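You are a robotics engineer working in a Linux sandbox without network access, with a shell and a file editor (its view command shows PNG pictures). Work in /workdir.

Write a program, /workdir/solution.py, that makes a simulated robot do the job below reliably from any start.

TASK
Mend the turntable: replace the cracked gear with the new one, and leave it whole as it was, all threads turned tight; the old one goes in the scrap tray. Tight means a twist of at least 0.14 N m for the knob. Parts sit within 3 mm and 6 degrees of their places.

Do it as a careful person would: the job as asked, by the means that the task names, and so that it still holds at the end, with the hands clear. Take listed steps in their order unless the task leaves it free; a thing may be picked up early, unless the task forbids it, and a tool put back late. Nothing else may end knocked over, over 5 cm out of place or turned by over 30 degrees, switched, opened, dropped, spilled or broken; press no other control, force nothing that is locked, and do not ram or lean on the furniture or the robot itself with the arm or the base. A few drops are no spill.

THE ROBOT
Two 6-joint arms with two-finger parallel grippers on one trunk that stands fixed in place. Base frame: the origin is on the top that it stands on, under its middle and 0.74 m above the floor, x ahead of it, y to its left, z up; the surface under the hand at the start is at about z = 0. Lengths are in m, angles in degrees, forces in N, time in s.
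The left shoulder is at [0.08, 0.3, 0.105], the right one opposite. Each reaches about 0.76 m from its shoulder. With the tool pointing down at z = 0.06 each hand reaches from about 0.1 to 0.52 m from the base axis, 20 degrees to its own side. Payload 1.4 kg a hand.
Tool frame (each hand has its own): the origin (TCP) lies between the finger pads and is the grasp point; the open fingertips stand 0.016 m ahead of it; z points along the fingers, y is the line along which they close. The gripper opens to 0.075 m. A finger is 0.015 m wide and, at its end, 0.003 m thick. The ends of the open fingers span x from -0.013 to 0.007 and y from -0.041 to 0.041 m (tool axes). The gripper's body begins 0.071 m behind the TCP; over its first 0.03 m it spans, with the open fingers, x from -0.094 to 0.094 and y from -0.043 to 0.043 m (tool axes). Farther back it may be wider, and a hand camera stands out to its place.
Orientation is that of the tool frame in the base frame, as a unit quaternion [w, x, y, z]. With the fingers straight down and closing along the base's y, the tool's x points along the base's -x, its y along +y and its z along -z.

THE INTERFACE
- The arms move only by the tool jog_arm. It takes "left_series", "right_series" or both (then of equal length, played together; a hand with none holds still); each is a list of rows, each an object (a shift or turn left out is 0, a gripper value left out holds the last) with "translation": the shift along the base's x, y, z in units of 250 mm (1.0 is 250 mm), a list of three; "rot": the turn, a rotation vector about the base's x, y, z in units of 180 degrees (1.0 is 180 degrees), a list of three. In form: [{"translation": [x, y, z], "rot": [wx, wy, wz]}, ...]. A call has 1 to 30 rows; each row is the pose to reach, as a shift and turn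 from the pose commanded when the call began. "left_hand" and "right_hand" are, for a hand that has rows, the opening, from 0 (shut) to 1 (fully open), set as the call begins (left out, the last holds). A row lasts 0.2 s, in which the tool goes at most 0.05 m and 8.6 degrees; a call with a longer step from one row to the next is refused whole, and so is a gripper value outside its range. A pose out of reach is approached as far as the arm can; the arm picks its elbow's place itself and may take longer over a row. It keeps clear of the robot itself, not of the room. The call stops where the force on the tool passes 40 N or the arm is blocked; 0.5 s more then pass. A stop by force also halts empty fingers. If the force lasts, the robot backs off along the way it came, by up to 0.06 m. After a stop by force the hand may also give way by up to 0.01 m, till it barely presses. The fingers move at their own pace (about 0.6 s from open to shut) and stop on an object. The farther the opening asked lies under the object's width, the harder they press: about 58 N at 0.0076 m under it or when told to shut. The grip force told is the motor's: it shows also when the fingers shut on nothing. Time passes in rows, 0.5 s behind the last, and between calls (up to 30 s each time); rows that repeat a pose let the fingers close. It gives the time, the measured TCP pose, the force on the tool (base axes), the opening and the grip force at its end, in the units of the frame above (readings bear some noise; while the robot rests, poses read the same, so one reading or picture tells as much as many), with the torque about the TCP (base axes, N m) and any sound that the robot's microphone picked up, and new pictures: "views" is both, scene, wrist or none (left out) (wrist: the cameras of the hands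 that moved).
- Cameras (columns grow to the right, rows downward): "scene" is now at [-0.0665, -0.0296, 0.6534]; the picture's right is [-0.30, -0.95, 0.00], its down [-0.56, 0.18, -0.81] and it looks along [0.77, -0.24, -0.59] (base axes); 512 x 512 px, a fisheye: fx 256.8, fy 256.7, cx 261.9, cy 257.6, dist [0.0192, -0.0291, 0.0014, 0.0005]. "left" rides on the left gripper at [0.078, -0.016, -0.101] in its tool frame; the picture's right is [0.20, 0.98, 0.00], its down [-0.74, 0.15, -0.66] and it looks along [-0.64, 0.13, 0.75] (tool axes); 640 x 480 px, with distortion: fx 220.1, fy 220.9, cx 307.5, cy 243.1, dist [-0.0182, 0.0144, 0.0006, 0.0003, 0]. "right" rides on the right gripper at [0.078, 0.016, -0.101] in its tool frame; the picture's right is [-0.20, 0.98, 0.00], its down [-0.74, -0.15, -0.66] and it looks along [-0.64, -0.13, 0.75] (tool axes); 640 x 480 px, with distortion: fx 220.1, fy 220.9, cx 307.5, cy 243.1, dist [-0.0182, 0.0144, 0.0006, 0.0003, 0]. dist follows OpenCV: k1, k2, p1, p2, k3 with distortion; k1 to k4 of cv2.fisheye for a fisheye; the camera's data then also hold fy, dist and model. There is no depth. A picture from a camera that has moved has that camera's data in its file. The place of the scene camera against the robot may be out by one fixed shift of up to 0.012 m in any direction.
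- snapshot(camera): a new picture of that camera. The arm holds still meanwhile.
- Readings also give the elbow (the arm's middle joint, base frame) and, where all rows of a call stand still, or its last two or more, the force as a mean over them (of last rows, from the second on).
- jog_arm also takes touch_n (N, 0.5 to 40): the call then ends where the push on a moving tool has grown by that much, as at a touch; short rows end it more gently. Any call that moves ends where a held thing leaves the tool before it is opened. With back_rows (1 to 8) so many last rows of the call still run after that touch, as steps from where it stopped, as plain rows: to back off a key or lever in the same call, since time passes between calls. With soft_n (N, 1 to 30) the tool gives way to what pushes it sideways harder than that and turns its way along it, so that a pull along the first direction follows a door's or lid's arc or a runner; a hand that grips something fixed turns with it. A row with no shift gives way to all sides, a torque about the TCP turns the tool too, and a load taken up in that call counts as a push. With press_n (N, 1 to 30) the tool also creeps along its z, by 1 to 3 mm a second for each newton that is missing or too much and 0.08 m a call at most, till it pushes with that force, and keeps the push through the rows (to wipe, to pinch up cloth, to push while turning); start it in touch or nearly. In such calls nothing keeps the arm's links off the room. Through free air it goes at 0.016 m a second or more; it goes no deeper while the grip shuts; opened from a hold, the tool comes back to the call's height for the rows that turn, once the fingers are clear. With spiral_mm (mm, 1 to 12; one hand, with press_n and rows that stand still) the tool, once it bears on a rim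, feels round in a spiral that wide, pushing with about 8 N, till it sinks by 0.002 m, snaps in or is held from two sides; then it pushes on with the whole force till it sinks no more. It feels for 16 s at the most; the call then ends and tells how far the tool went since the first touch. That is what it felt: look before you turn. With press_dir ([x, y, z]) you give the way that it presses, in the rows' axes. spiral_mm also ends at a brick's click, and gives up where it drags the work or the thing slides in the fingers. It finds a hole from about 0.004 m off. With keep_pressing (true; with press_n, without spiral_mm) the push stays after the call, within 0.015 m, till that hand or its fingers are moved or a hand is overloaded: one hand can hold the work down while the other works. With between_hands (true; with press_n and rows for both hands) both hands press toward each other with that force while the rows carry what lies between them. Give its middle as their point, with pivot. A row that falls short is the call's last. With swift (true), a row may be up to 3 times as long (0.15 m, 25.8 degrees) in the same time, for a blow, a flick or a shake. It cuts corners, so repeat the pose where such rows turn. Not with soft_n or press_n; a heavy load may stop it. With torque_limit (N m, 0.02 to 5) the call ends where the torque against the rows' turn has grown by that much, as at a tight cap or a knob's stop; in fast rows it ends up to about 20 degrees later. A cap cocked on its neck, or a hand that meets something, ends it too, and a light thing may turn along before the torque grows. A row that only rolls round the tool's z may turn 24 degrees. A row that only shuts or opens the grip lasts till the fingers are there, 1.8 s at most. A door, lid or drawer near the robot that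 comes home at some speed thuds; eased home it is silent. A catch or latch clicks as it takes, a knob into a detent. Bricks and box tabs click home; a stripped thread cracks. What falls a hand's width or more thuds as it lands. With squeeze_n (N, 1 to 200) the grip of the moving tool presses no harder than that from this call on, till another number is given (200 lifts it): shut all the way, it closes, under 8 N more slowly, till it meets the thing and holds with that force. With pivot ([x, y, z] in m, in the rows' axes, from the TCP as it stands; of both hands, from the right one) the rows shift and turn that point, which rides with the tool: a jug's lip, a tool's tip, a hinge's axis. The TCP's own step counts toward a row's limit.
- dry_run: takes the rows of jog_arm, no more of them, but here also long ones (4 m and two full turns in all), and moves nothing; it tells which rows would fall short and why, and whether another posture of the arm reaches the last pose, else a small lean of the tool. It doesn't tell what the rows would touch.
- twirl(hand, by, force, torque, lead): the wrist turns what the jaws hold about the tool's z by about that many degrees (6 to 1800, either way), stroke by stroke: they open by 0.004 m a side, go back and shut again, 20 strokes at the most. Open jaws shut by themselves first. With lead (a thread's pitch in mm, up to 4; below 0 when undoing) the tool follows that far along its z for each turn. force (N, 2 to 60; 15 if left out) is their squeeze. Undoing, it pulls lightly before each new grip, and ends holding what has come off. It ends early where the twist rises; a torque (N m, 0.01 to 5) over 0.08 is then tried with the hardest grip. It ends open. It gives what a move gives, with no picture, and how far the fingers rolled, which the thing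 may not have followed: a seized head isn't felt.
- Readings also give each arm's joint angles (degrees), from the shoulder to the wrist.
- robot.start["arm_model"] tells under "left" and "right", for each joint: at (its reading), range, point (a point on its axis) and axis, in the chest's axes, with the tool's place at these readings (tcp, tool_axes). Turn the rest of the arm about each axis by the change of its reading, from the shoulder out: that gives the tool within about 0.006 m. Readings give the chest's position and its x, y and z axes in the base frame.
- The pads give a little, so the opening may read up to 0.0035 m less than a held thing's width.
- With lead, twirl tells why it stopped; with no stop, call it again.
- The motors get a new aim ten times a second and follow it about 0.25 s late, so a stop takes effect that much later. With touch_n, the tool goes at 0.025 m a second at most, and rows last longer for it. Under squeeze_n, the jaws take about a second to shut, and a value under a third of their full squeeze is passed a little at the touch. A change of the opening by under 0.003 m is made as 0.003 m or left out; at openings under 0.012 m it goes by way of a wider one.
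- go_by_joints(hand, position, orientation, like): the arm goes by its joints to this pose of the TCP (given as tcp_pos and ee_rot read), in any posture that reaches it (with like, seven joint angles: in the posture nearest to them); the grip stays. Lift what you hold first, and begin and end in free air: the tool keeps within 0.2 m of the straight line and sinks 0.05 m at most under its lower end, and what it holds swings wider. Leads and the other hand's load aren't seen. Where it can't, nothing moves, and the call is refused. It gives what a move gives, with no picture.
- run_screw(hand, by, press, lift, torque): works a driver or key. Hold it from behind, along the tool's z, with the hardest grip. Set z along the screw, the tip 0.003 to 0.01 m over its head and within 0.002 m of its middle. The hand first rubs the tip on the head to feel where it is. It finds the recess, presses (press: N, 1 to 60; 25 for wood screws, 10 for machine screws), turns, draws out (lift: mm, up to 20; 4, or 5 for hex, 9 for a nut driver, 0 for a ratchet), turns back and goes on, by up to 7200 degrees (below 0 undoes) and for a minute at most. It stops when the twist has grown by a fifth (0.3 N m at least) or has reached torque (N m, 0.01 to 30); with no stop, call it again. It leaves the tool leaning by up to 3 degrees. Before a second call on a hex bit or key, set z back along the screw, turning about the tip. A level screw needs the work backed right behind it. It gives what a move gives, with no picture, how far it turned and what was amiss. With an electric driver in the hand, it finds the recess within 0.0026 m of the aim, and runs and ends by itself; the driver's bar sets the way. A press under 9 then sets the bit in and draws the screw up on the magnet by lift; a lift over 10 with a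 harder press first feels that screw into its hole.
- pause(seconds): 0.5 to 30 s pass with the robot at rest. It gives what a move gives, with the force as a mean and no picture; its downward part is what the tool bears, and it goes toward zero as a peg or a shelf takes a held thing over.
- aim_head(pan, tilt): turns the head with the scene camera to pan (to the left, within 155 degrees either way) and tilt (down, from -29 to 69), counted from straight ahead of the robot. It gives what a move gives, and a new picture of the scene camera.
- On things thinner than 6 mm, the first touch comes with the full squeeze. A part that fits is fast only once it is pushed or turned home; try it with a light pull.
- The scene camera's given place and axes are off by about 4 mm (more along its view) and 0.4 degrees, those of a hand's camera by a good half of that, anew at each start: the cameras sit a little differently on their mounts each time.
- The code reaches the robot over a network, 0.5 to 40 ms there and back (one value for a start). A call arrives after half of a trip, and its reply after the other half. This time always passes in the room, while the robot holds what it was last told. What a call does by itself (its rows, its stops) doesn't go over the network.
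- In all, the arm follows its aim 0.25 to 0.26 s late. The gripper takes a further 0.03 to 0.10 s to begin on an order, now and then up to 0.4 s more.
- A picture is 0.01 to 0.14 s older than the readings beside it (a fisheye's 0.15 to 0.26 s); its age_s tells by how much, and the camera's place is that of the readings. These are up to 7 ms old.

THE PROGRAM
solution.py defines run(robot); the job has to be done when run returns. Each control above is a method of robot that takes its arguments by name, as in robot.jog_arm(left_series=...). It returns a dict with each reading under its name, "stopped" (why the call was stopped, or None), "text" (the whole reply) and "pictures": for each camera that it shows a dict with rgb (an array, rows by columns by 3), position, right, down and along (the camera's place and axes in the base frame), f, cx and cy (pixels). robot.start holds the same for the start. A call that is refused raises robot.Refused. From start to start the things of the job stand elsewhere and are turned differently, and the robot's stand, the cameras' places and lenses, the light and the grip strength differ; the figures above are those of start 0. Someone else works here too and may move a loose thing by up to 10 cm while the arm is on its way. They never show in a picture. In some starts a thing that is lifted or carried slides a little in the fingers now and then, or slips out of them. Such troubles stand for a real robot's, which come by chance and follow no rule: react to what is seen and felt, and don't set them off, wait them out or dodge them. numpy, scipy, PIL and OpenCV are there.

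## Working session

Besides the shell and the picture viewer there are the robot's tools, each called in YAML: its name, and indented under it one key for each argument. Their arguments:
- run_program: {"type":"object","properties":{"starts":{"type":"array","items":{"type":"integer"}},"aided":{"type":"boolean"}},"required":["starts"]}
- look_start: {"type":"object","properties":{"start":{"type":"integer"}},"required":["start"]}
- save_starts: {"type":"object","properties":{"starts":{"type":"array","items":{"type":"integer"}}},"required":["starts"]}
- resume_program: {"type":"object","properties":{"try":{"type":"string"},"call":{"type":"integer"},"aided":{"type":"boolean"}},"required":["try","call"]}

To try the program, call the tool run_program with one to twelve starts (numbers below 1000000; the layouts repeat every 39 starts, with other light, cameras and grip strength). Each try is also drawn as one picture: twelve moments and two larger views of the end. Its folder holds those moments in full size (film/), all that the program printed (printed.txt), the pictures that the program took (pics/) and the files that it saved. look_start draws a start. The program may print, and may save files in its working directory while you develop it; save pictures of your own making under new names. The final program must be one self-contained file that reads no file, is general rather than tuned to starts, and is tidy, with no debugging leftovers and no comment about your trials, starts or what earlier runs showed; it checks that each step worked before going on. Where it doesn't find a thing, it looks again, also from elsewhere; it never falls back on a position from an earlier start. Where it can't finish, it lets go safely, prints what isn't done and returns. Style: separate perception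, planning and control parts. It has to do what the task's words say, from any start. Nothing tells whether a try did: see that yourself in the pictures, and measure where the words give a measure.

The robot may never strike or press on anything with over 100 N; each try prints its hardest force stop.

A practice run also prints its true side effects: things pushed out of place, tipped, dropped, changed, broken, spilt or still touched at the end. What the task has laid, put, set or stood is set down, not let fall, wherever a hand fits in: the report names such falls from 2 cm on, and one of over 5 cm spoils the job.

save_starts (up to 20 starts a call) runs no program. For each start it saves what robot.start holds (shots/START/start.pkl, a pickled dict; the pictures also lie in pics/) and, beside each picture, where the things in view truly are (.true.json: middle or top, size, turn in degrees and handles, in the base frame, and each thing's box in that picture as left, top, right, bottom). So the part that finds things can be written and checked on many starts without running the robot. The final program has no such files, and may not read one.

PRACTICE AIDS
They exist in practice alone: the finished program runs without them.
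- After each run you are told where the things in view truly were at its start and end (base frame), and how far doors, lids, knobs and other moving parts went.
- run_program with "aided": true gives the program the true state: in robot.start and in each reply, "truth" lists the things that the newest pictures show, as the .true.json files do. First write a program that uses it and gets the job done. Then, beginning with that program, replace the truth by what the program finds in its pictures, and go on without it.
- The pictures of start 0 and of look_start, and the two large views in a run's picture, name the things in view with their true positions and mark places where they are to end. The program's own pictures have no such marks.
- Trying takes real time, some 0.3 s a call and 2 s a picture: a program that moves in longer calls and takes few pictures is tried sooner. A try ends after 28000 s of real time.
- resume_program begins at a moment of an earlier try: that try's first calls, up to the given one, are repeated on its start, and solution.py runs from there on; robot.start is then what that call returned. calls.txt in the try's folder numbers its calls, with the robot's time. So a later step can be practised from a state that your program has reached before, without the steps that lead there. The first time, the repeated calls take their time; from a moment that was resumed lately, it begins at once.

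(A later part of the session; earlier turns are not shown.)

View /workdir/view/a.png

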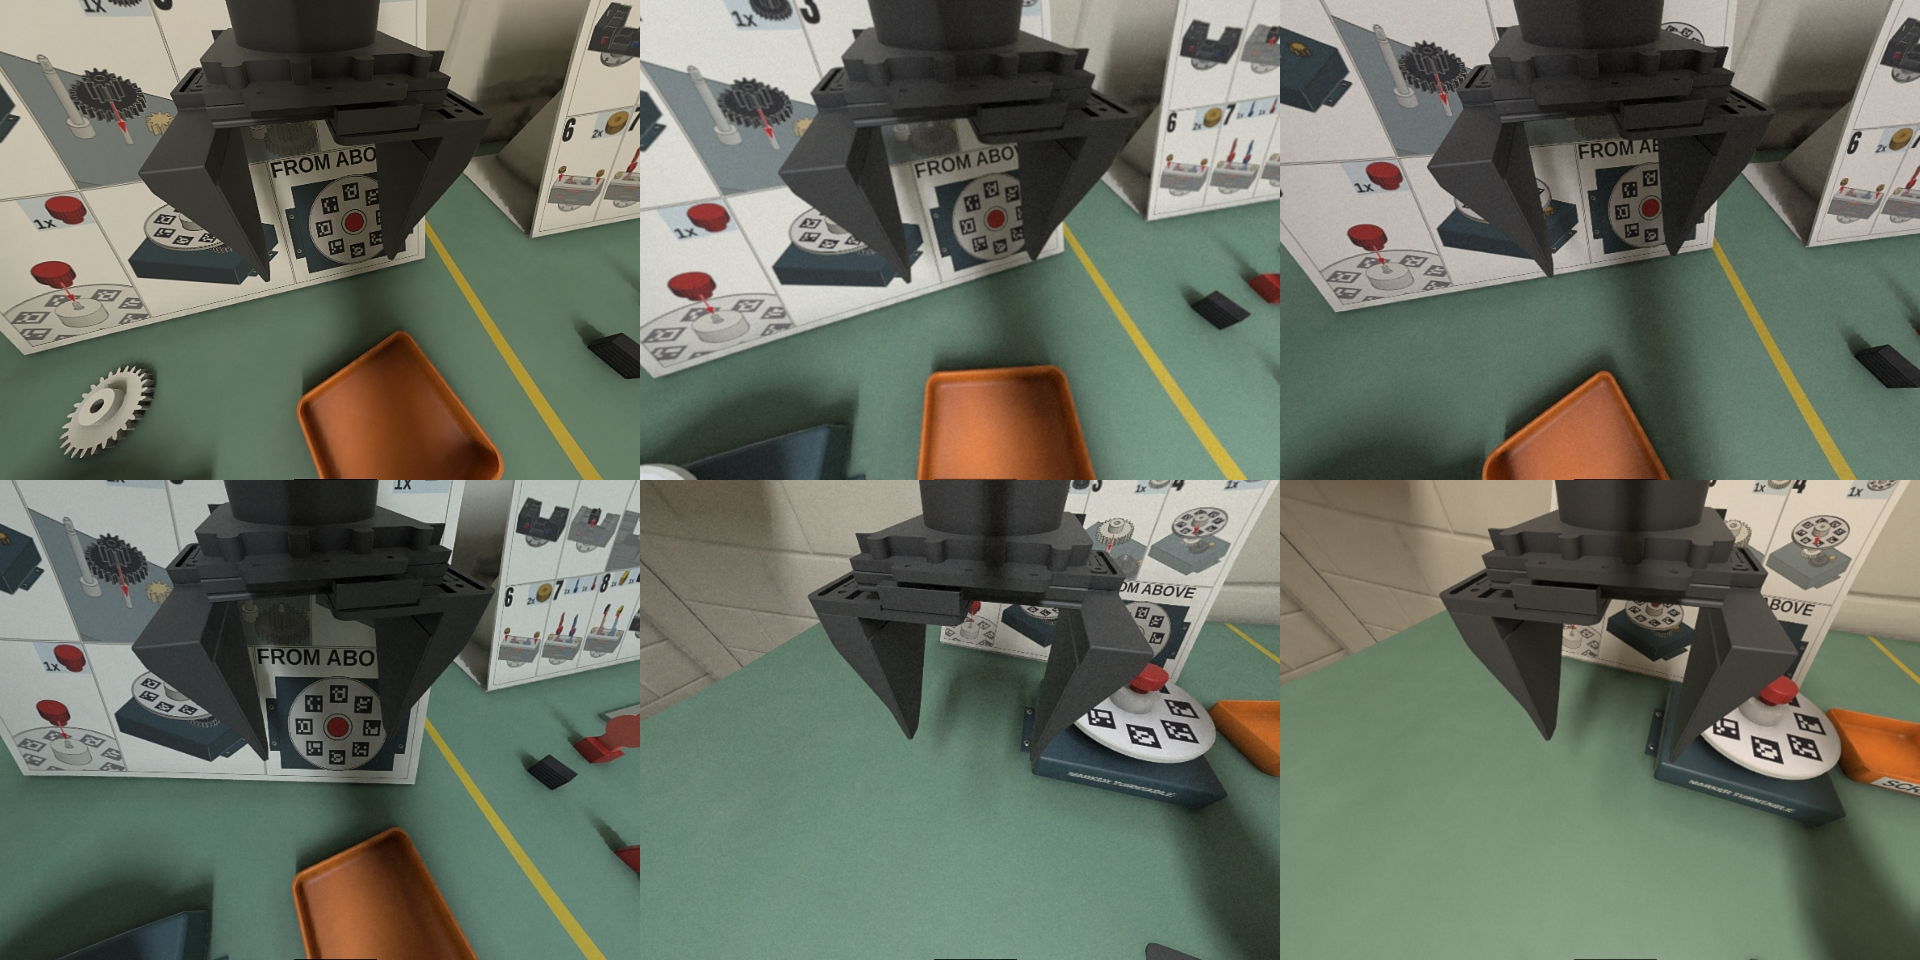

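```bash
cd /workdir; cat > tools/kin.py <<'E'
import numpy as np, pickle
from scipy.spatial.transform import Rotation as Rot
from scipy.optimize import least_squares
class Kin:
    def __init__(s,start,side):
        m=start['arm_model'][side]; s.m=m
        s.chest=np.array(start['chest position'])
        s.idx=[0,1,3,4,5,6]
        s.at=np.array(m['at'])[s.idx]; s.rng=np.array(m['range'])[s.idx]
        s.pt=np.array(m['point'])[s.idx]+s.chest; s.ax=np.array(m['axis'])[s.idx]
        s.ax/=np.linalg.norm(s.ax,axis=1)[:,None]
        s.tcp=np.array(m['tcp'])+s.chest; s.R=Rot.from_matrix(np.array(m['tool_axes']).T).as_matrix()
    def fk(s,q,all=False):
        R=np.eye(3);t=np.zeros(3);pts=[];axs=[]
        for i in range(6):
            pts.append(R@s.pt[i]+t);axs.append(R@s.ax[i])
            Ri=Rot.from_rotvec(s.ax[i]*np.radians(q[i]-s.at[i])).as_matrix()
            t=t+R@(s.pt[i]-Ri@s.pt[i]);R=R@Ri
        if all: return R@s.tcp+t,R@s.R,np.array(pts),np.array(axs)
        return R@s.tcp+t,R@s.R
    def ik(s,p,R,q0=None):
        q0=s.at if q0 is None else q0
        def f(q):
            a,B=s.fk(q); return np.r_[(a-p)*10,Rot.from_matrix(B@R.T).as_rotvec()]
        r=least_squares(f,np.clip(q0,s.rng[:,0]+.1,s.rng[:,1]-.1),bounds=(s.rng[:,0],s.rng[:,1]),x_scale=50)
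        return r.x,np.linalg.norm(r.fun[:3])/10,np.degrees(np.linalg.norm(r.fun[3:]))
DOWN=np.diag([-1.,1,-1])
def down(yaw,pitch=0,roll=0):
    return Rot.from_euler('z',yaw,degrees=True).as_matrix()@Rot.from_euler('y',-pitch,degrees=True).as_matrix()@Rot.from_euler('x',roll,degrees=True).as_matrix()@DOWN
if __name__=='__main__':
    d=pickle.load(open('/workdir/shots/0/start.pkl','rb'))
    k=Kin(d,'right')
    np.set_printoptions(precision=1,suppress=True)
    for r in (0.08,0.1,0.13,0.16,0.2,0.25,0.3,0.35,0.4,0.45,0.5):
        out=[]
        for z in (0.01,0.06,0.1,0.12,0.14,0.16,0.18,0.2):
            q,e,a=k.ik(np.array([0.06+r,-0.3,z]),down(0))
            out.append('%4.0f,%4.0f,%3.0f%s'%(q[1],q[2],q[3],' ' if e<5e-4 and a<.2 else '*'))
        print(r,' | '.join(out))
E
python3 tools/kin.py
```

```text
0.08  -31, 153, 57  |  -34, 143, 71  |  -34, 134, 80  |  -33, 129, 84  |  -33, 125, 88* |  -35, 122, 88* |  -38, 119, 88* |  -40, 116, 88*
0.1  -25, 150, 54  |  -28, 141, 68  |  -29, 132, 77  |  -29, 127, 82  |  -28, 122, 86  |  -29, 119, 88* |  -32, 116, 88* |  -34, 113, 88*
0.13  -16, 145, 51  |  -21, 136, 64  |  -22, 128, 74  |  -22, 123, 79  |  -21, 118, 83  |  -21, 113, 87  |  -23, 111, 88* |  -26, 109, 88*
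0.16   -9, 140, 49  |  -13, 131, 62  |  -15, 123, 72  |  -15, 119, 76  |  -15, 114, 81  |  -14, 109, 85  |  -15, 105, 88* |  -18, 103, 88*
0.2    0, 132, 48  |   -4, 124, 61  |   -6, 116, 70  |   -6, 112, 75  |   -6, 107, 79  |   -6, 102, 84  |   -5,  97, 88  |   -8,  95, 88*
0.25   11, 120, 49  |    7, 112, 61  |    5, 105, 70  |    5, 101, 74  |    5,  96, 79  |    5,  91, 84  |    6,  86, 88* |    3,  85, 88*
0.3   21, 107, 52  |   17, 100, 63  |   16,  92, 72  |   16,  88, 76  |   16,  83, 81  |   17,  78, 86  |   15,  75, 88* |   13,  73, 88*
0.35   31,  92, 57  |   28,  84, 68  |   27,  76, 76  |   28,  71, 81  |   28,  66, 86  |   27,  63, 88* |   24,  62, 88* |   22,  61, 88*
0.4   42,  73, 65  |   41,  64, 75  |   41,  54, 85  |   41,  50, 88* |   38,  50, 88* |   36,  50, 88* |   33,  49, 88* |   31,  48, 88*
0.45   57,  46, 77  |   58,  33, 88* |   52,  35, 88* |   49,  35, 88* |   47,  35, 88* |   44,  35, 88* |   42,  34, 88* |   40,  34, 88*
0.5   73,  14, 87* |   67,  16, 88* |   61,  18, 88* |   58,  18, 88* |   56,  18, 88* |   54,  18, 88* |   52,  18, 88* |   50,  17, 88*
```

```bash
cd /workdir; cat > tools/xlib.py <<'E'
import numpy as np, pickle, os
from scipy.spatial.transform import Rotation as Rot
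np.set_printoptions(precision=4,suppress=True,linewidth=200)
DOWN=np.diag([-1.,1,-1])
def down(yaw,pitch=0,roll=0):
    return Rot.from_euler('z',yaw,degrees=True).as_matrix()@Rot.from_euler('y',-pitch,degrees=True).as_matrix()@Rot.from_euler('x',roll,degrees=True).as_matrix()@DOWN
def quat2R(q): return Rot.from_quat([q[1],q[2],q[3],q[0]]).as_matrix()
LOG=[]
class X:
    def __init__(s,robot,side):
        s.robot=robot;s.side=side;s.last=robot.start;LOG.append(('start',robot.start))
    def pose(s): return np.array(s.last[s.side+'_tcp_pos']),quat2R(s.last[s.side+'_ee_rot'])
    def note(s,tag,r):
        s.last=r if s.side+'_tcp_pos' in r else s.last
        LOG.append((tag,r))
        if s.side+'_tcp_pos' in r:
            p,R=s.pose()
            print(tag,'t=%.1f'%r['time'],p,Rot.from_matrix(R@DOWN.T).as_euler('ZYX',degrees=True).round(1),'F',r[s.side+'_contact_force'],'M',r[s.side+'_moment'],'w',r[s.side+'_width'],r[s.side+'_gripper_force'],'stop:',r['stopped'],flush=True)
        return r
    def rel(s,dp,rv=(0,0,0),step=0.03,astep=7,hold=0,tag='rel',**kw):
        dp=np.array(dp,float);rv=np.array(rv,float)
        n=int(max(1,np.ceil(np.linalg.norm(dp)/step),np.ceil(np.linalg.norm(rv)/astep)))
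        rows=[dict(translation=list(dp*(i+1)/n/0.25),rot=list(rv*(i+1)/n/180)) for i in range(n)]
        rows+=[rows[-1]]*hold
        if 'hand' in kw: kw[s.side+'_hand']=kw.pop('hand')
        return s.note(tag,s.robot.jog_arm(**{s.side+'_series':rows},**kw))
    def go(s,p,R,tag='go',**kw):
        p0,R0=s.pose()
        return s.rel(np.array(p)-p0,np.degrees(Rot.from_matrix(R@R0.T).as_rotvec()),tag=tag,**kw)
    def snap(s,cam=None,tag='snap'):
        r=s.robot.snapshot(camera=cam or s.side); return s.note(tag,r)
def save():
    pickle.dump(LOG,open('log.pkl','wb'))
E
cat > tools/x1.py <<'E'
def run(robot):
    print(os.getcwd(), os.listdir('.'))
    a=X(robot,'right')
    r=a.go([0.30,-0.25,0.2],down(30,25),tag='up')
    print(r['text'])
    a.go([0.30,-0.05,0.25],down(0,20),views='wrist',hold=2)
    a.go([0.30,0.05,0.25],down(0,20),views='wrist',hold=2)
    r=a.go([0.277,-0.1,0.16],down(42,0),views='both',hold=2)
    print(r['text'])
    r=a.snap(); print(r['text']); print(r.keys())
    a.go([0.277,-0.1,0.135],down(42,0),views='wrist',hold=2)
    a.go([0.30,-0.28,0.16],down(42,0),hold=0)
    a.go([0.277,-0.22,0.06],down(90,0),views='wrist',hold=2)
    a.go([0.277,-0.22,0.03],down(90,15),views='wrist',hold=2)
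    a.go([0.26,-0.348,0.12],down(0,0),views='wrist',hold=2)
    a.go([0.26,-0.348,0.05],down(0,0),views='wrist',hold=2)
    r=robot.aim_head(pan=-5,tilt=50); a.note('head',r)
    save()
E
cat tools/xlib.py tools/x1.py > solution.py
```

```text
(no output)
```

run_program:
  starts: [0]
  aided: true

```text
start 0: the program ran to its end; ended at 20 s after 12 calls; force stops 0; side effects: none; picture: runs/003_start0/film.png
truly, at the start (base frame, m): new gear middle [0.26, -0.348, 0.01], turned -39.0 degrees; marker platter middle [0.277, -0.1, 0.077], turned -90.0 degrees; knob middle [0.277, -0.1, 0.098], turned -90.0 degrees; scrap tray top [0.406, -0.295, 0.004], turned -112.0 degrees; scrap tray middle [0.406, -0.295, 0.014], turned -112.0 degrees; rubber pad middle [0.367, -0.535, 0.012], turned -75.0 degrees; leaflet middle [0.517, 0.008, 0.133], turned -95.0 degrees; toothed rack middle [0.282, -0.576, 0.017], turned -85.0 degrees; pinion middle [0.217, -0.54, 0.009], turned 0.0 degrees; gripper finger middle [0.377, -0.615, 0.043], turned -100.0 degrees; servo middle [0.215, -0.62, 0.025], turned -78.0 degrees
truly, at the end (base frame, m): new gear middle [0.26, -0.348, 0.01], turned -39.0 degrees; marker platter middle [0.277, -0.1, 0.077], turned -90.0 degrees; knob middle [0.277, -0.1, 0.098], turned -90.0 degrees; scrap tray top [0.406, -0.295, 0.004], turned -112.0 degrees; scrap tray middle [0.406, -0.295, 0.014], turned -112.0 degrees; pinion middle [0.217, -0.54, 0.009], turned 0.0 degrees; rubber pad middle [0.367, -0.535, 0.012], turned -75.0 degrees; toothed rack middle [0.282, -0.576, 0.017], turned -85.0 degrees; servo middle [0.215, -0.62, 0.025], turned -78.0 degrees; gripper finger middle [0.377, -0.615, 0.043],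 turned -100.0 degrees; leaflet middle [0.517, 0.008, 0.133], turned -95.0 degrees
5, 3.8]
right_moment: [-0.05, 0.05, -0.06]
right_width: 0.075
right_gripper_force: 0.2
right_joint angles: [9.1, -15.7, 0.0, 101.5, 71.5, 82.0, -17.9]
right_elbow: [0.009, -0.308, 0.359]
right joints allow a turn about the tool's z of: [150.0, -100.0]
chest position: [-0.0001, -0.0, 0.1051]
chest axes: [[1.0, 0.0, 0.0], [0.0, 1.0, 0.0], [0.0, 0.0, 1.0]]
head pan, tilt: [-17.5, 36.1]
go t=3.7 [ 0.301  -0.0731  0.2439] [  5.7 -22.1   1.1] F [-3.9, -3.3, -6.3] M [0.04, 0.01, 0.04] w 0.075 0.1 stop: None
go t=4.5 [ 0.3008 -0.0678  0.2431] [  5.2 -22.    1.1] F [-2.2, -5.0, -6.4] M [0.11, -0.03, 0.07] w 0.075 0.0 stop: None
go t=6.9 [ 0.2775 -0.1042  0.1605] [41.2  0.4 -1.4] F [0.7, 1.6, 1.5] M [-0.04, -0.05, -0.03] w 0.075 0.1 stop: None
time: 6.9
left_tcp_pos: [0.3991, 0.2966, 0.1297]
left_ee_rot: [0.003, -0.004, 1.0, -0.004]
left_contact_force: [0.6, 0.0, 0.1]
left_mean force: [0.27, 0.15, 0.32]
left_moment: [0.03, -0.01, -0.01]
left_width: 0.075
left_gripper_force: 0.1
left_joint angles: [0.2, 24.8, 0.0, 73.1, 81.7, 89.5, 0.7]
left_elbow: [0.1909, 0.299, 0.3449]
right_tcp_pos: [0.2775, -0.1042, 0.1605]
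right_ee_rot: [0.001, -0.352, 0.936, -0.013]
right_contact_force: [0.7, 1.6, 1.5]
right_mean force: [-0.49, 0.58, 1.87]
right_moment: [-0.04, -0.05, -0.03]
right_width: 0.075
right_gripper_force: 0.1
right_joint angles: [42.6, 15.2, 0.0, 79.3, 85.9, 91.4, 1.4]
right_elbow: [0.1259, -0.2392, 0.3599]
right joints allow a turn about the tool's z of: [120.0, -120.0]
chest position: [-0.0001, -0.0, 0.1051]
chest axes: [[1.0, 0.0, 0.0], [0.0, 1.0, 0.0], [0.0, 0.0, 1.0]]
head pan, tilt: [-17.5, 36.1]
taken
dict_keys(['stopped', 'text', 'taken', 'truth', 'pictures'])
go t=8.1 [ 0.2753 -0.1002  0.1324] [42.1  0.3 -0. ] F [4.3, 3.9, 2.5] M [-0.06, 0.02, 0.0] w 0.075 0.0 stop: None
go t=10.1 [ 0.3029 -0.2758  0.1593] [41.2 -0.3  0. ] F [0.9, 0.1, -1.8] M [0.0, -0.08, -0.03] w 0.075 0.1 stop: None
go t=12.4 [ 0.2745 -0.2206  0.0614] [90.6 -0.2  0.9] F [2.9, 1.4, 0.7] M [0.0, 0.08, 0.02] w 0.075 0.0 stop: None
go t=13.9 [ 0.2765 -0.2229  0.0306] [ 90.1 -14.4  -0.1] F [4.0, 1.3, 1.2] M [-0.1, 0.06, -0.03] w 0.075 0.0 stop: None
go t=17.5 [ 0.2621 -0.3447  0.1191] [ 1.  -1.1  0.1] F [-2.6, 0.5, -2.0] M [0.05, -0.09, 0.06] w 0.075 0.0 stop: None
go t=19.1 [ 0.2581 -0.3478  0.0511] [-0.1  0.5  0.2] F [0.8, 1.5, 2.1] M [0.08, 0.07, 0.06] w 0.075 0.1 stop: None
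head t=20.2 [ 0.2582 -0.3479  0.051 ] [-0.1  0.5  0.2] F [-0.6, 0.9, 1.4] M [0.04, 0.06, 0.05] w 0.075 0.0 stop: None
```

```bash
cd /workdir; ls -R runs/003_start0; head -40 runs/003_start0/printed.txt; cat runs/003_start0/calls.txt | cut -c1-300
```

```text
runs/003_start0:
calls.txt
film
film.png
log.pkl
pics
printed.txt
solution.py

runs/003_start0/film:
00_0s.png
01_0s.png
02_7s.png
03_7s.png
04_12s.png
05_12s.png
06_18s.png
07_18s.png
08_20s.png
09_20s.png
10_20s.png
11_20s.png

runs/003_start0/pics:
000_left.json
000_left.png
000_right.json
000_right.png
000_scene.json
000_scene.png
002_right.json
002_right.png
003_right.json
003_right.png
004_right.json
004_right.png
004_scene.json
004_scene.png
005_right.json
005_right.png
006_right.json
006_right.png
008_right.json
008_right.png
010_right.json
010_right.png
011_right.json
011_right.png
013_right.json
013_right.png
014_scene.json
014_scene.png
/workdir/runs/003_start0 ['.link', 'solution.py', 'printed.txt', 'pics']
up t=1.8 [ 0.2982 -0.2521  0.1987] [ 28.5 -24.    0.2] F [1.7, -1.5, 3.8] M [-0.05, 0.05, -0.06] w 0.075 0.2 stop: None
time: 1.8
left_tcp_pos: [0.3991, 0.2966, 0.1297]
left_ee_rot: [0.003, -0.004, 1.0, -0.004]
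left_contact_force: [-0.7, -0.7, 0.9]
left_moment: [0.0, -0.03, -0.01]
left_width: 0.075
left_gripper_force: 0.2
left_joint angles: [0.2, 24.8, 0.0, 73.1, 81.7, 89.5, 0.7]
left_elbow: [0.1909, 0.299, 0.3449]
right_tcp_pos: [0.2982, -0.2521, 0.1987]
right_ee_rot: [0.201, -0.241, 0.948, 0.053]
right_contact_force: [1.7, -1.5, 3.8]
right_moment: [-0.05, 0.05, -0.06]
right_width: 0.075
right_gripper_force: 0.2
right_joint angles: [9.1, -15.7, 0.0, 101.5, 71.5, 82.0, -17.9]
right_elbow: [0.009, -0.308, 0.359]
right joints allow a turn about the tool's z of: [150.0, -100.0]
chest position: [-0.0001, -0.0, 0.1051]
chest axes: [[1.0, 0.0, 0.0], [0.0, 1.0, 0.0], [0.0, 0.0, 1.0]]
head pan, tilt: [-17.5, 36.1]
go t=3.7 [ 0.301  -0.0731  0.2439] [  5.7 -22.1   1.1] F [-3.9, -3.3, -6.3] M [0.04, 0.01, 0.04] w 0.075 0.1 stop: None
go t=4.5 [ 0.3008 -0.0678  0.2431] [  5.2 -22.    1.1] F [-2.2, -5.0, -6.4] M [0.11, -0.03, 0.07] w 0.075 0.0 stop: None
go t=6.9 [ 0.2775 -0.1042  0.1605] [41.2  0.4 -1.4] F [0.7, 1.6, 1.5] M [-0.04, -0.05, -0.03] w 0.075 0.1 stop: None
time: 6.9
left_tcp_pos: [0.3991, 0.2966, 0.1297]
left_ee_rot: [0.003, -0.004, 1.0, -0.004]
left_contact_force: [0.6, 0.0, 0.1]
left_mean force: [0.27, 0.15, 0.32]
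left_moment: [0.03, -0.01, -0.01]
left_width: 0.075
left_gripper_force: 0.1
left_joint angles: [0.2, 24.8, 0.0, 73.1, 81.7, 89.5, 0.7]
left_elbow: [0.1909, 0.299, 0.3449]
right_tcp_pos: [0.2775, -0.1042, 0.1605]
right_ee_rot: [0.001, -0.352, 0.936, -0.013]
right_contact_force: [0.7, 1.6, 1.5]
right_mean force: [-0.49, 0.58, 1.87]
1 1.8 s jog_arm
2 3.7 s jog_arm
3 4.5 s jog_arm
4 6.9 s jog_arm
5 7.0 s snapshot
6 8.1 s jog_arm
7 10.1 s jog_arm
8 12.4 s jog_arm
9 13.9 s jog_arm
10 17.5 s jog_arm
11 19.1 s jog_arm
12 20.2 s aim_head
```

View /workdir/runs/003_start0/film.png

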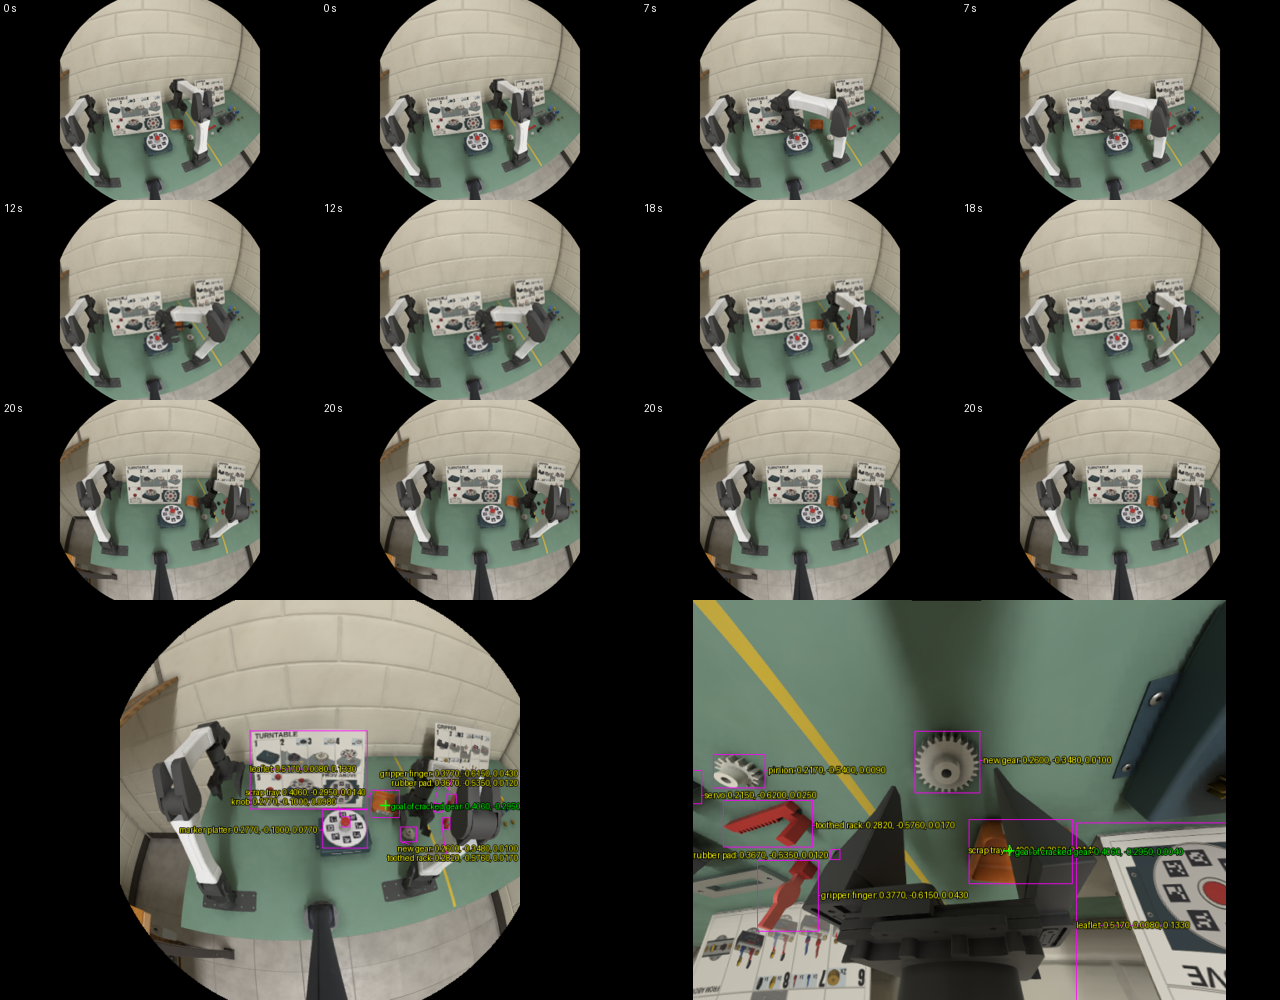

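```bash
cd /workdir; cat > tools/sheet.py <<'E'
import sys,glob
from PIL import Image,ImageDraw
# usage: sheet.py out cols scale [crop l,t,r,b] files...
out,cols,scale=sys.argv[1],int(sys.argv[2]),float(sys.argv[3])
fs=sys.argv[4:];crop=None;rot=False
if fs[0]=='rot': rot=True;fs=fs[1:]
if ',' in fs[0]: crop=tuple(int(x) for x in fs[0].split(','));fs=fs[1:]
ims=[]
for f in fs:
    im=Image.open(f).convert('RGB')
    if crop: im=im.crop(crop)
    if rot: im=im.rotate(180)
    im=im.resize((int(im.width*scale),int(im.height*scale)),Image.BICUBIC)
    ImageDraw.Draw(im).text((3,3),'/'.join(f.split('/')[-3::2]),fill=(255,255,0));ims.append(im)
w=max(i.width for i in ims);h=max(i.height for i in ims)
S=Image.new('RGB',(w*cols,h*((len(ims)+cols-1)//cols)))
for i,im in enumerate(ims): S.paste(im,((i%cols)*w,(i//cols)*h))
S.save(out)
E
cd runs/003_start0/pics; python3 /workdir/tools/sheet.py /workdir/view/a.png 3 1 rot 002_right.png 003_right.png 004_right.png 006_right.png 008_right.png 010_right.png; sed -n 40,48p ../printed.txt | cut -c1-200; ls -la ../.link
```

```text
right_mean force: [-0.49, 0.58, 1.87]
right_moment: [-0.04, -0.05, -0.03]
right_width: 0.075
right_gripper_force: 0.1
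right_joint angles: [42.6, 15.2, 0.0, 79.3, 85.9, 91.4, 1.4]
right_elbow: [0.1259, -0.2392, 0.3599]
right joints allow a turn about the tool's z of: [120.0, -120.0]
chest position: [-0.0001, -0.0, 0.1051]
chest axes: [[1.0, 0.0, 0.0], [0.0, 1.0, 0.0], [0.0, 0.0, 1.0]]ls: cannot access '../.link': No such file or directory
```

View /workdir/view/a.png

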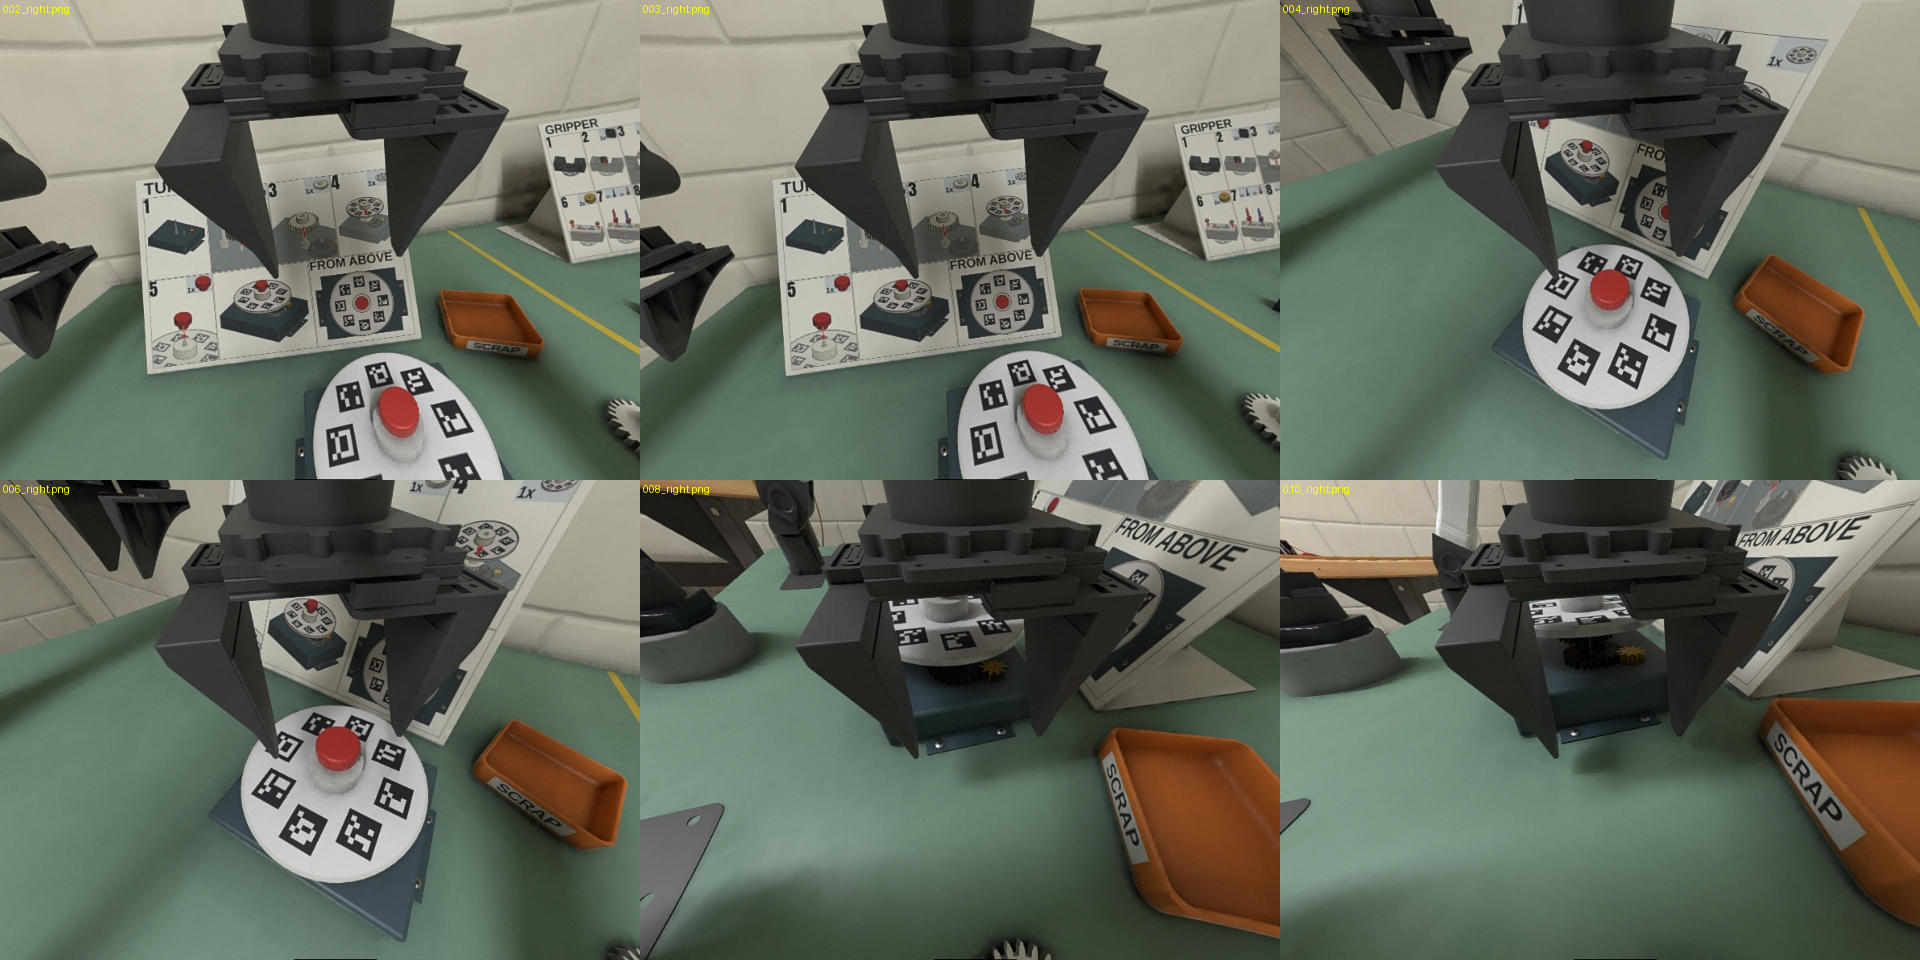

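```bash
cd /workdir/runs/003_start0; python3 - <<'E'
import pickle
L=pickle.load(open('log.pkl','rb'))
for t,r in L:
    if 'truth' in r:
        tr=r['truth']
        print(t,[x['name'] for x in (tr if isinstance(tr,list) else tr['things'])])
print(L[8][1]['truth'])
print(L[3][1]['text'][:600]); print(L[3][1].keys())
from PIL import Image
S=Image.new('RGB',(1800,1200))
S.paste(Image.open('pics/006_right.png').rotate(180).crop((230,210,440,420)).resize((900,900),Image.BICUBIC),(0,0))
S.paste(Image.open('pics/013_right.png').rotate(180).crop((280,230,400,350)).resize((600,600),Image.BICUBIC),(900,0))
S.paste(Image.open('pics/010_right.png').rotate(180).crop((240,110,400,230)).resize((800,600),Image.BICUBIC),(900,600))
S.save('/workdir/view/a.png')
E
```

```text
start ['new gear', 'marker platter', 'knob', 'scrap tray', 'scrap tray', 'rubber pad', 'leaflet', 'toothed rack', 'pinion', 'gripper finger', 'servo']
up ['new gear', 'marker platter', 'knob', 'scrap tray', 'scrap tray', 'leaflet', 'rubber pad', 'pinion', 'toothed rack', 'gripper finger', 'servo']
go ['new gear', 'marker platter', 'knob', 'scrap tray', 'leaflet', 'scrap tray']
go ['new gear', 'marker platter', 'knob', 'scrap tray', 'leaflet', 'scrap tray']
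go ['new gear', 'marker platter', 'knob', 'scrap tray', 'leaflet', 'scrap tray']
snap ['new gear', 'marker platter', 'knob', 'scrap tray', 'leaflet', 'scrap tray']
go ['new gear', 'marker platter', 'knob', 'scrap tray', 'leaflet', 'scrap tray']
go ['new gear', 'marker platter', 'knob', 'scrap tray', 'scrap tray', 'leaflet', 'pinion', 'toothed rack', 'gripper finger', 'servo']
go ['idler wheel', 'new gear', 'marker platter', 'knob', 'scrap tray', 'scrap tray', 'leaflet', 'pinion', 'toothed rack', 'servo', 'gripper finger']
go ['idler wheel', 'new gear', 'marker platter', 'knob', 'cracked gear', 'scrap tray', 'scrap tray', 'leaflet', 'pinion', 'toothed rack', 'servo', 'gripper finger']
go ['idler wheel', 'new gear', 'marker platter', 'knob', 'scrap tray', 'scrap tray', 'pinion', 'rubber pad', 'toothed rack', 'servo', 'gripper finger', 'leaflet']
go ['new gear', 'marker platter', 'knob', 'scrap tray', 'scrap tray', 'pinion', 'rubber pad', 'toothed rack', 'servo', 'gripper finger', 'leaflet']
head ['new gear', 'marker platter', 'knob', 'scrap tray', 'scrap tray', 'pinion', 'rubber pad', 'toothed rack', 'servo', 'gripper finger', 'leaflet']
[{'name': 'idler wheel', 'centre': [0.277, -0.136, 0.047], 'size': [0.052, 0.052, 0.021], 'yaw': -90.0, 'tilt': 0, 'foot_top_z': [0.036, 0.057]}, {'name': 'new gear', 'centre': [0.26, -0.348, 0.01], 'size': [0.056, 0.056, 0.02], 'yaw': -39.0, 'tilt': 0, 'foot_top_z': [0.0, 0.02]}, {'name': 'marker platter', 'centre': [0.277, -0.1, 0.077], 'size': [0.144, 0.14, 0.021], 'yaw': -90.0, 'tilt': 0, 'foot_top_z': [0.066, 0.087]}, {'name': 'knob', 'centre': [0.277, -0.1, 0.098], 'size': [0.03, 0.03, 0.021], 'yaw': -90.0, 'tilt': 0, 'foot_top_z': [0.088, 0.109]}, {'name': 'scrap tray', 'top': [0.406, -0.295, 0.004], 'size': [0.104, 0.094], 'yaw': -112.0},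 {'name': 'scrap tray', 'centre': [0.406, -0.295, 0.014], 'size': [0.11, 0.1, 0.028], 'yaw': -112.0, 'tilt': 0, 'foot_top_z': [0.0, 0.028]}, {'name': 'leaflet', 'centre': [0.517, 0.008, 0.133], 'size': [0.42, 0.193, 0.265], 'yaw': -95.0, 'tilt': 0, 'foot_top_z': [0.0, 0.265]}, {'name': 'pinion', 'centre': [0.217, -0.54, 0.009], 'size': [0.032, 0.031, 0.018], 'yaw': 0.0, 'tilt': 0, 'foot_top_z': [0.0, 0.018]}, {'name': 'toothed rack', 'centre': [0.282, -0.576, 0.017], 'size': [0.1, 0.036, 0.034], 'yaw': -85.0, 'tilt': 0, 'foot_top_z': [0.0, 0.034]}, {'name': 'servo', 'centre': [0.215, -0.62, 0.025], 'size': [0.04, 0.02, 0.049], 'yaw': -78.0, 'tilt': 0, 'foot_top_z': [0.0, 0.049]}, {'name': 'gripper finger', 'centre': [0.377, -0.615, 0.043], 'size': [0.022, 0.034, 0.086], 'yaw': -100.0, 'tilt': 0, 'foot_top_z': [0.0, 0.086]}]
time: 4.5
left_tcp_pos: [0.3991, 0.2966, 0.1297]
left_ee_rot: [0.003, -0.004, 1.0, -0.004]
left_contact_force: [-0.3, -0.1, 0.8]
left_moment: [0.0, 0.03, -0.01]
left_width: 0.075
left_gripper_force: 0.1
left_joint angles: [0.2, 24.8, 0.0, 73.1, 81.7, 89.5, 0.7]
left_elbow: [0.1909, 0.299, 0.3449]
right_tcp_pos: [0.3008, -0.0678, 0.2431]
right_ee_rot: [0.19, -0.046, 0.98, 0.018]
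right_contact_force: [-2.2, -5.0, -6.4]
right_moment: [0.11, -0.03, 0.07]
right_width: 0.075
right_gripper_force: 0.0
right_joint angles: [45.9, 11.4, 0.0, 63.9, 87.1, 103.3, 38.4]
right_elbow: [0.1101, -0.2479, 0.3639]
dict_keys(['stopped', 'text', 'time', 'left_tcp_pos', 'left_ee_rot', 'left_contact_force', 'left_moment', 'left_width', 'left_gripper_force', 'left_joint angles', 'left_elbow', 'right_tcp_pos', 'right_ee_rot', 'right_contact_force', 'right_moment', 'right_width', 'right_gripper_force', 'right_joint angles', 'right_elbow', 'right hand out of reach, approached as far as the arm can', "right joints allow a turn about the tool's z of", 'chest position', 'chest axes', 'head pan, tilt', 'truth', 'pictures'])
```

View /workdir/view/a.png

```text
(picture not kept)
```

```bash
cd /workdir/runs/003_start0; python3 - <<'E'
import pickle,cv2,numpy as np
L=pickle.load(open('log.pkl','rb'))
print([x for x in L[9][1]['truth'] if 'gear' in x['name'] or 'idler' in x['name']])
print(hasattr(cv2,'aruco'))
img=L[6][1]['pictures']['right']['rgb']
g=cv2.cvtColor(img,cv2.COLOR_RGB2GRAY); g=cv2.resize(g,None,fx=3,fy=3,interpolation=cv2.INTER_CUBIC)
for n in dir(cv2.aruco):
    if n.startswith('DICT_'):
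        d=cv2.aruco.ArucoDetector(cv2.aruco.getPredefinedDictionary(getattr(cv2.aruco,n)))
        c,i,r=d.detectMarkers(g)
        if i is not None: print(n,i.ravel())
E
```

```text
[{'name': 'idler wheel', 'centre': [0.277, -0.136, 0.047], 'size': [0.052, 0.052, 0.021], 'yaw': -90.0, 'tilt': 0, 'foot_top_z': [0.036, 0.057]}, {'name': 'new gear', 'centre': [0.26, -0.348, 0.01], 'size': [0.056, 0.056, 0.02], 'yaw': -39.0, 'tilt': 0, 'foot_top_z': [0.0, 0.02]}, {'name': 'cracked gear', 'centre': [0.277, -0.1, 0.056], 'size': [0.056, 0.056, 0.02], 'yaw': -90.0, 'tilt': 0, 'foot_top_z': [0.046, 0.066]}]
True
DICT_4X4_1000 [998]
DICT_ARUCO_MIP_36H12 [208 200 209  46]
DICT_ARUCO_MIP_36h12 [208 200 209  46]
DICT_ARUCO_ORIGINAL [134 231  37 328 425 328]
```

```bash
cd /workdir; cat > tools/cam.py <<'E'
import numpy as np, cv2
class Cam:
    def __init__(s,p):
        s.rgb=p.get('rgb'); s.pos=np.array(p['position'],float)
        R=np.array([p['right'],p['down'],p['along']],float).T
        u,_,v=np.linalg.svd(R); s.R=u@v
        s.K=np.array([[p['f'],0,p['cx']],[0,p.get('fy',p['f']),p['cy']],[0,0,1.]]); s.D=np.array(p['dist'],float); s.fish=p['model']=='fisheye'
    def projc(s,X):
        X=np.asarray(X,float); sh=X.shape[:-1]; X=X.reshape(-1,3)
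        if s.fish:
            r=np.hypot(X[:,0],X[:,1]);th=np.arctan2(r,X[:,2]);k=s.D
            d=th*(1+k[0]*th**2+k[1]*th**4+k[2]*th**6+k[3]*th**8)/np.maximum(r,1e-12)
            x,y=X[:,0]*d,X[:,1]*d
        else:
            a,b=X[:,0]/X[:,2],X[:,1]/X[:,2];r2=a*a+b*b;k=s.D
            g=1+k[0]*r2+k[1]*r2**2+k[4]*r2**3
            x=a*g+2*k[2]*a*b+k[3]*(r2+2*a*a);y=b*g+k[2]*(r2+2*b*b)+2*k[3]*a*b
        return np.stack([s.K[0,0]*x+s.K[0,2],s.K[1,1]*y+s.K[1,2]],-1).reshape(*sh,2)
    def proj(s,X): return s.projc((np.asarray(X,float)-s.pos)@s.R)
    def rayc(s,uv):
        uv=np.asarray(uv,float).reshape(-1,1,2)
        n=cv2.fisheye.undistortPoints(uv,s.K,s.D) if s.fish else cv2.undistortPoints(uv,s.K,s.D)
        n=np.c_[n.reshape(-1,2),np.ones(len(n))]; return n/np.linalg.norm(n,axis=1)[:,None]
    def ray(s,uv): return s.rayc(uv)@s.R.T
    def onz(s,uv,z):
        d=s.ray(uv); return s.pos+d*((z-s.pos[2])/d[:,2])[:,None]
    def rect(s,c,half,res,z,img=None):
        g=np.arange(-half,half+1e-9,res); X,Y=np.meshgrid(g,g)
        P=np.stack([c[0]-Y,c[1]-X,np.full_like(X,z)],-1); uv=s.proj(P).astype(np.float32)
        return cv2.remap(s.rgb if img is None else img,uv[...,0],uv[...,1],cv2.INTER_CUBIC)
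E
python3 - <<'E'
import sys; sys.path.insert(0,'/workdir/tools')
from cam import *; import pickle
from PIL import Image
L=pickle.load(open('/workdir/runs/003_start0/log.pkl','rb'))
ims=[Cam(L[6][1]['pictures']['right']).rect((0.277,-0.1),0.1,0.0003,0.072),Cam(L[4][1]['pictures']['right']).rect((0.277,-0.1),0.1,0.0003,0.072),Cam(L[-1][1]['pictures']['scene']).rect((0.277,-0.1),0.1,0.0003,0.072)]
b=[]
for s,c in((13,(0.277,0.4)),(32,(0.277,0.4)),(30,(0.277,0.4))):
    d=pickle.load(open(f'/workdir/shots/{s}/start.pkl','rb')); b.append(Cam(d['pictures']['left']).rect(c,0.1,0.0003,0.072))
Image.fromarray(np.vstack([np.hstack(ims),np.hstack(b)])).save('/workdir/view/a.png')
E
```

```text
(no output)
```

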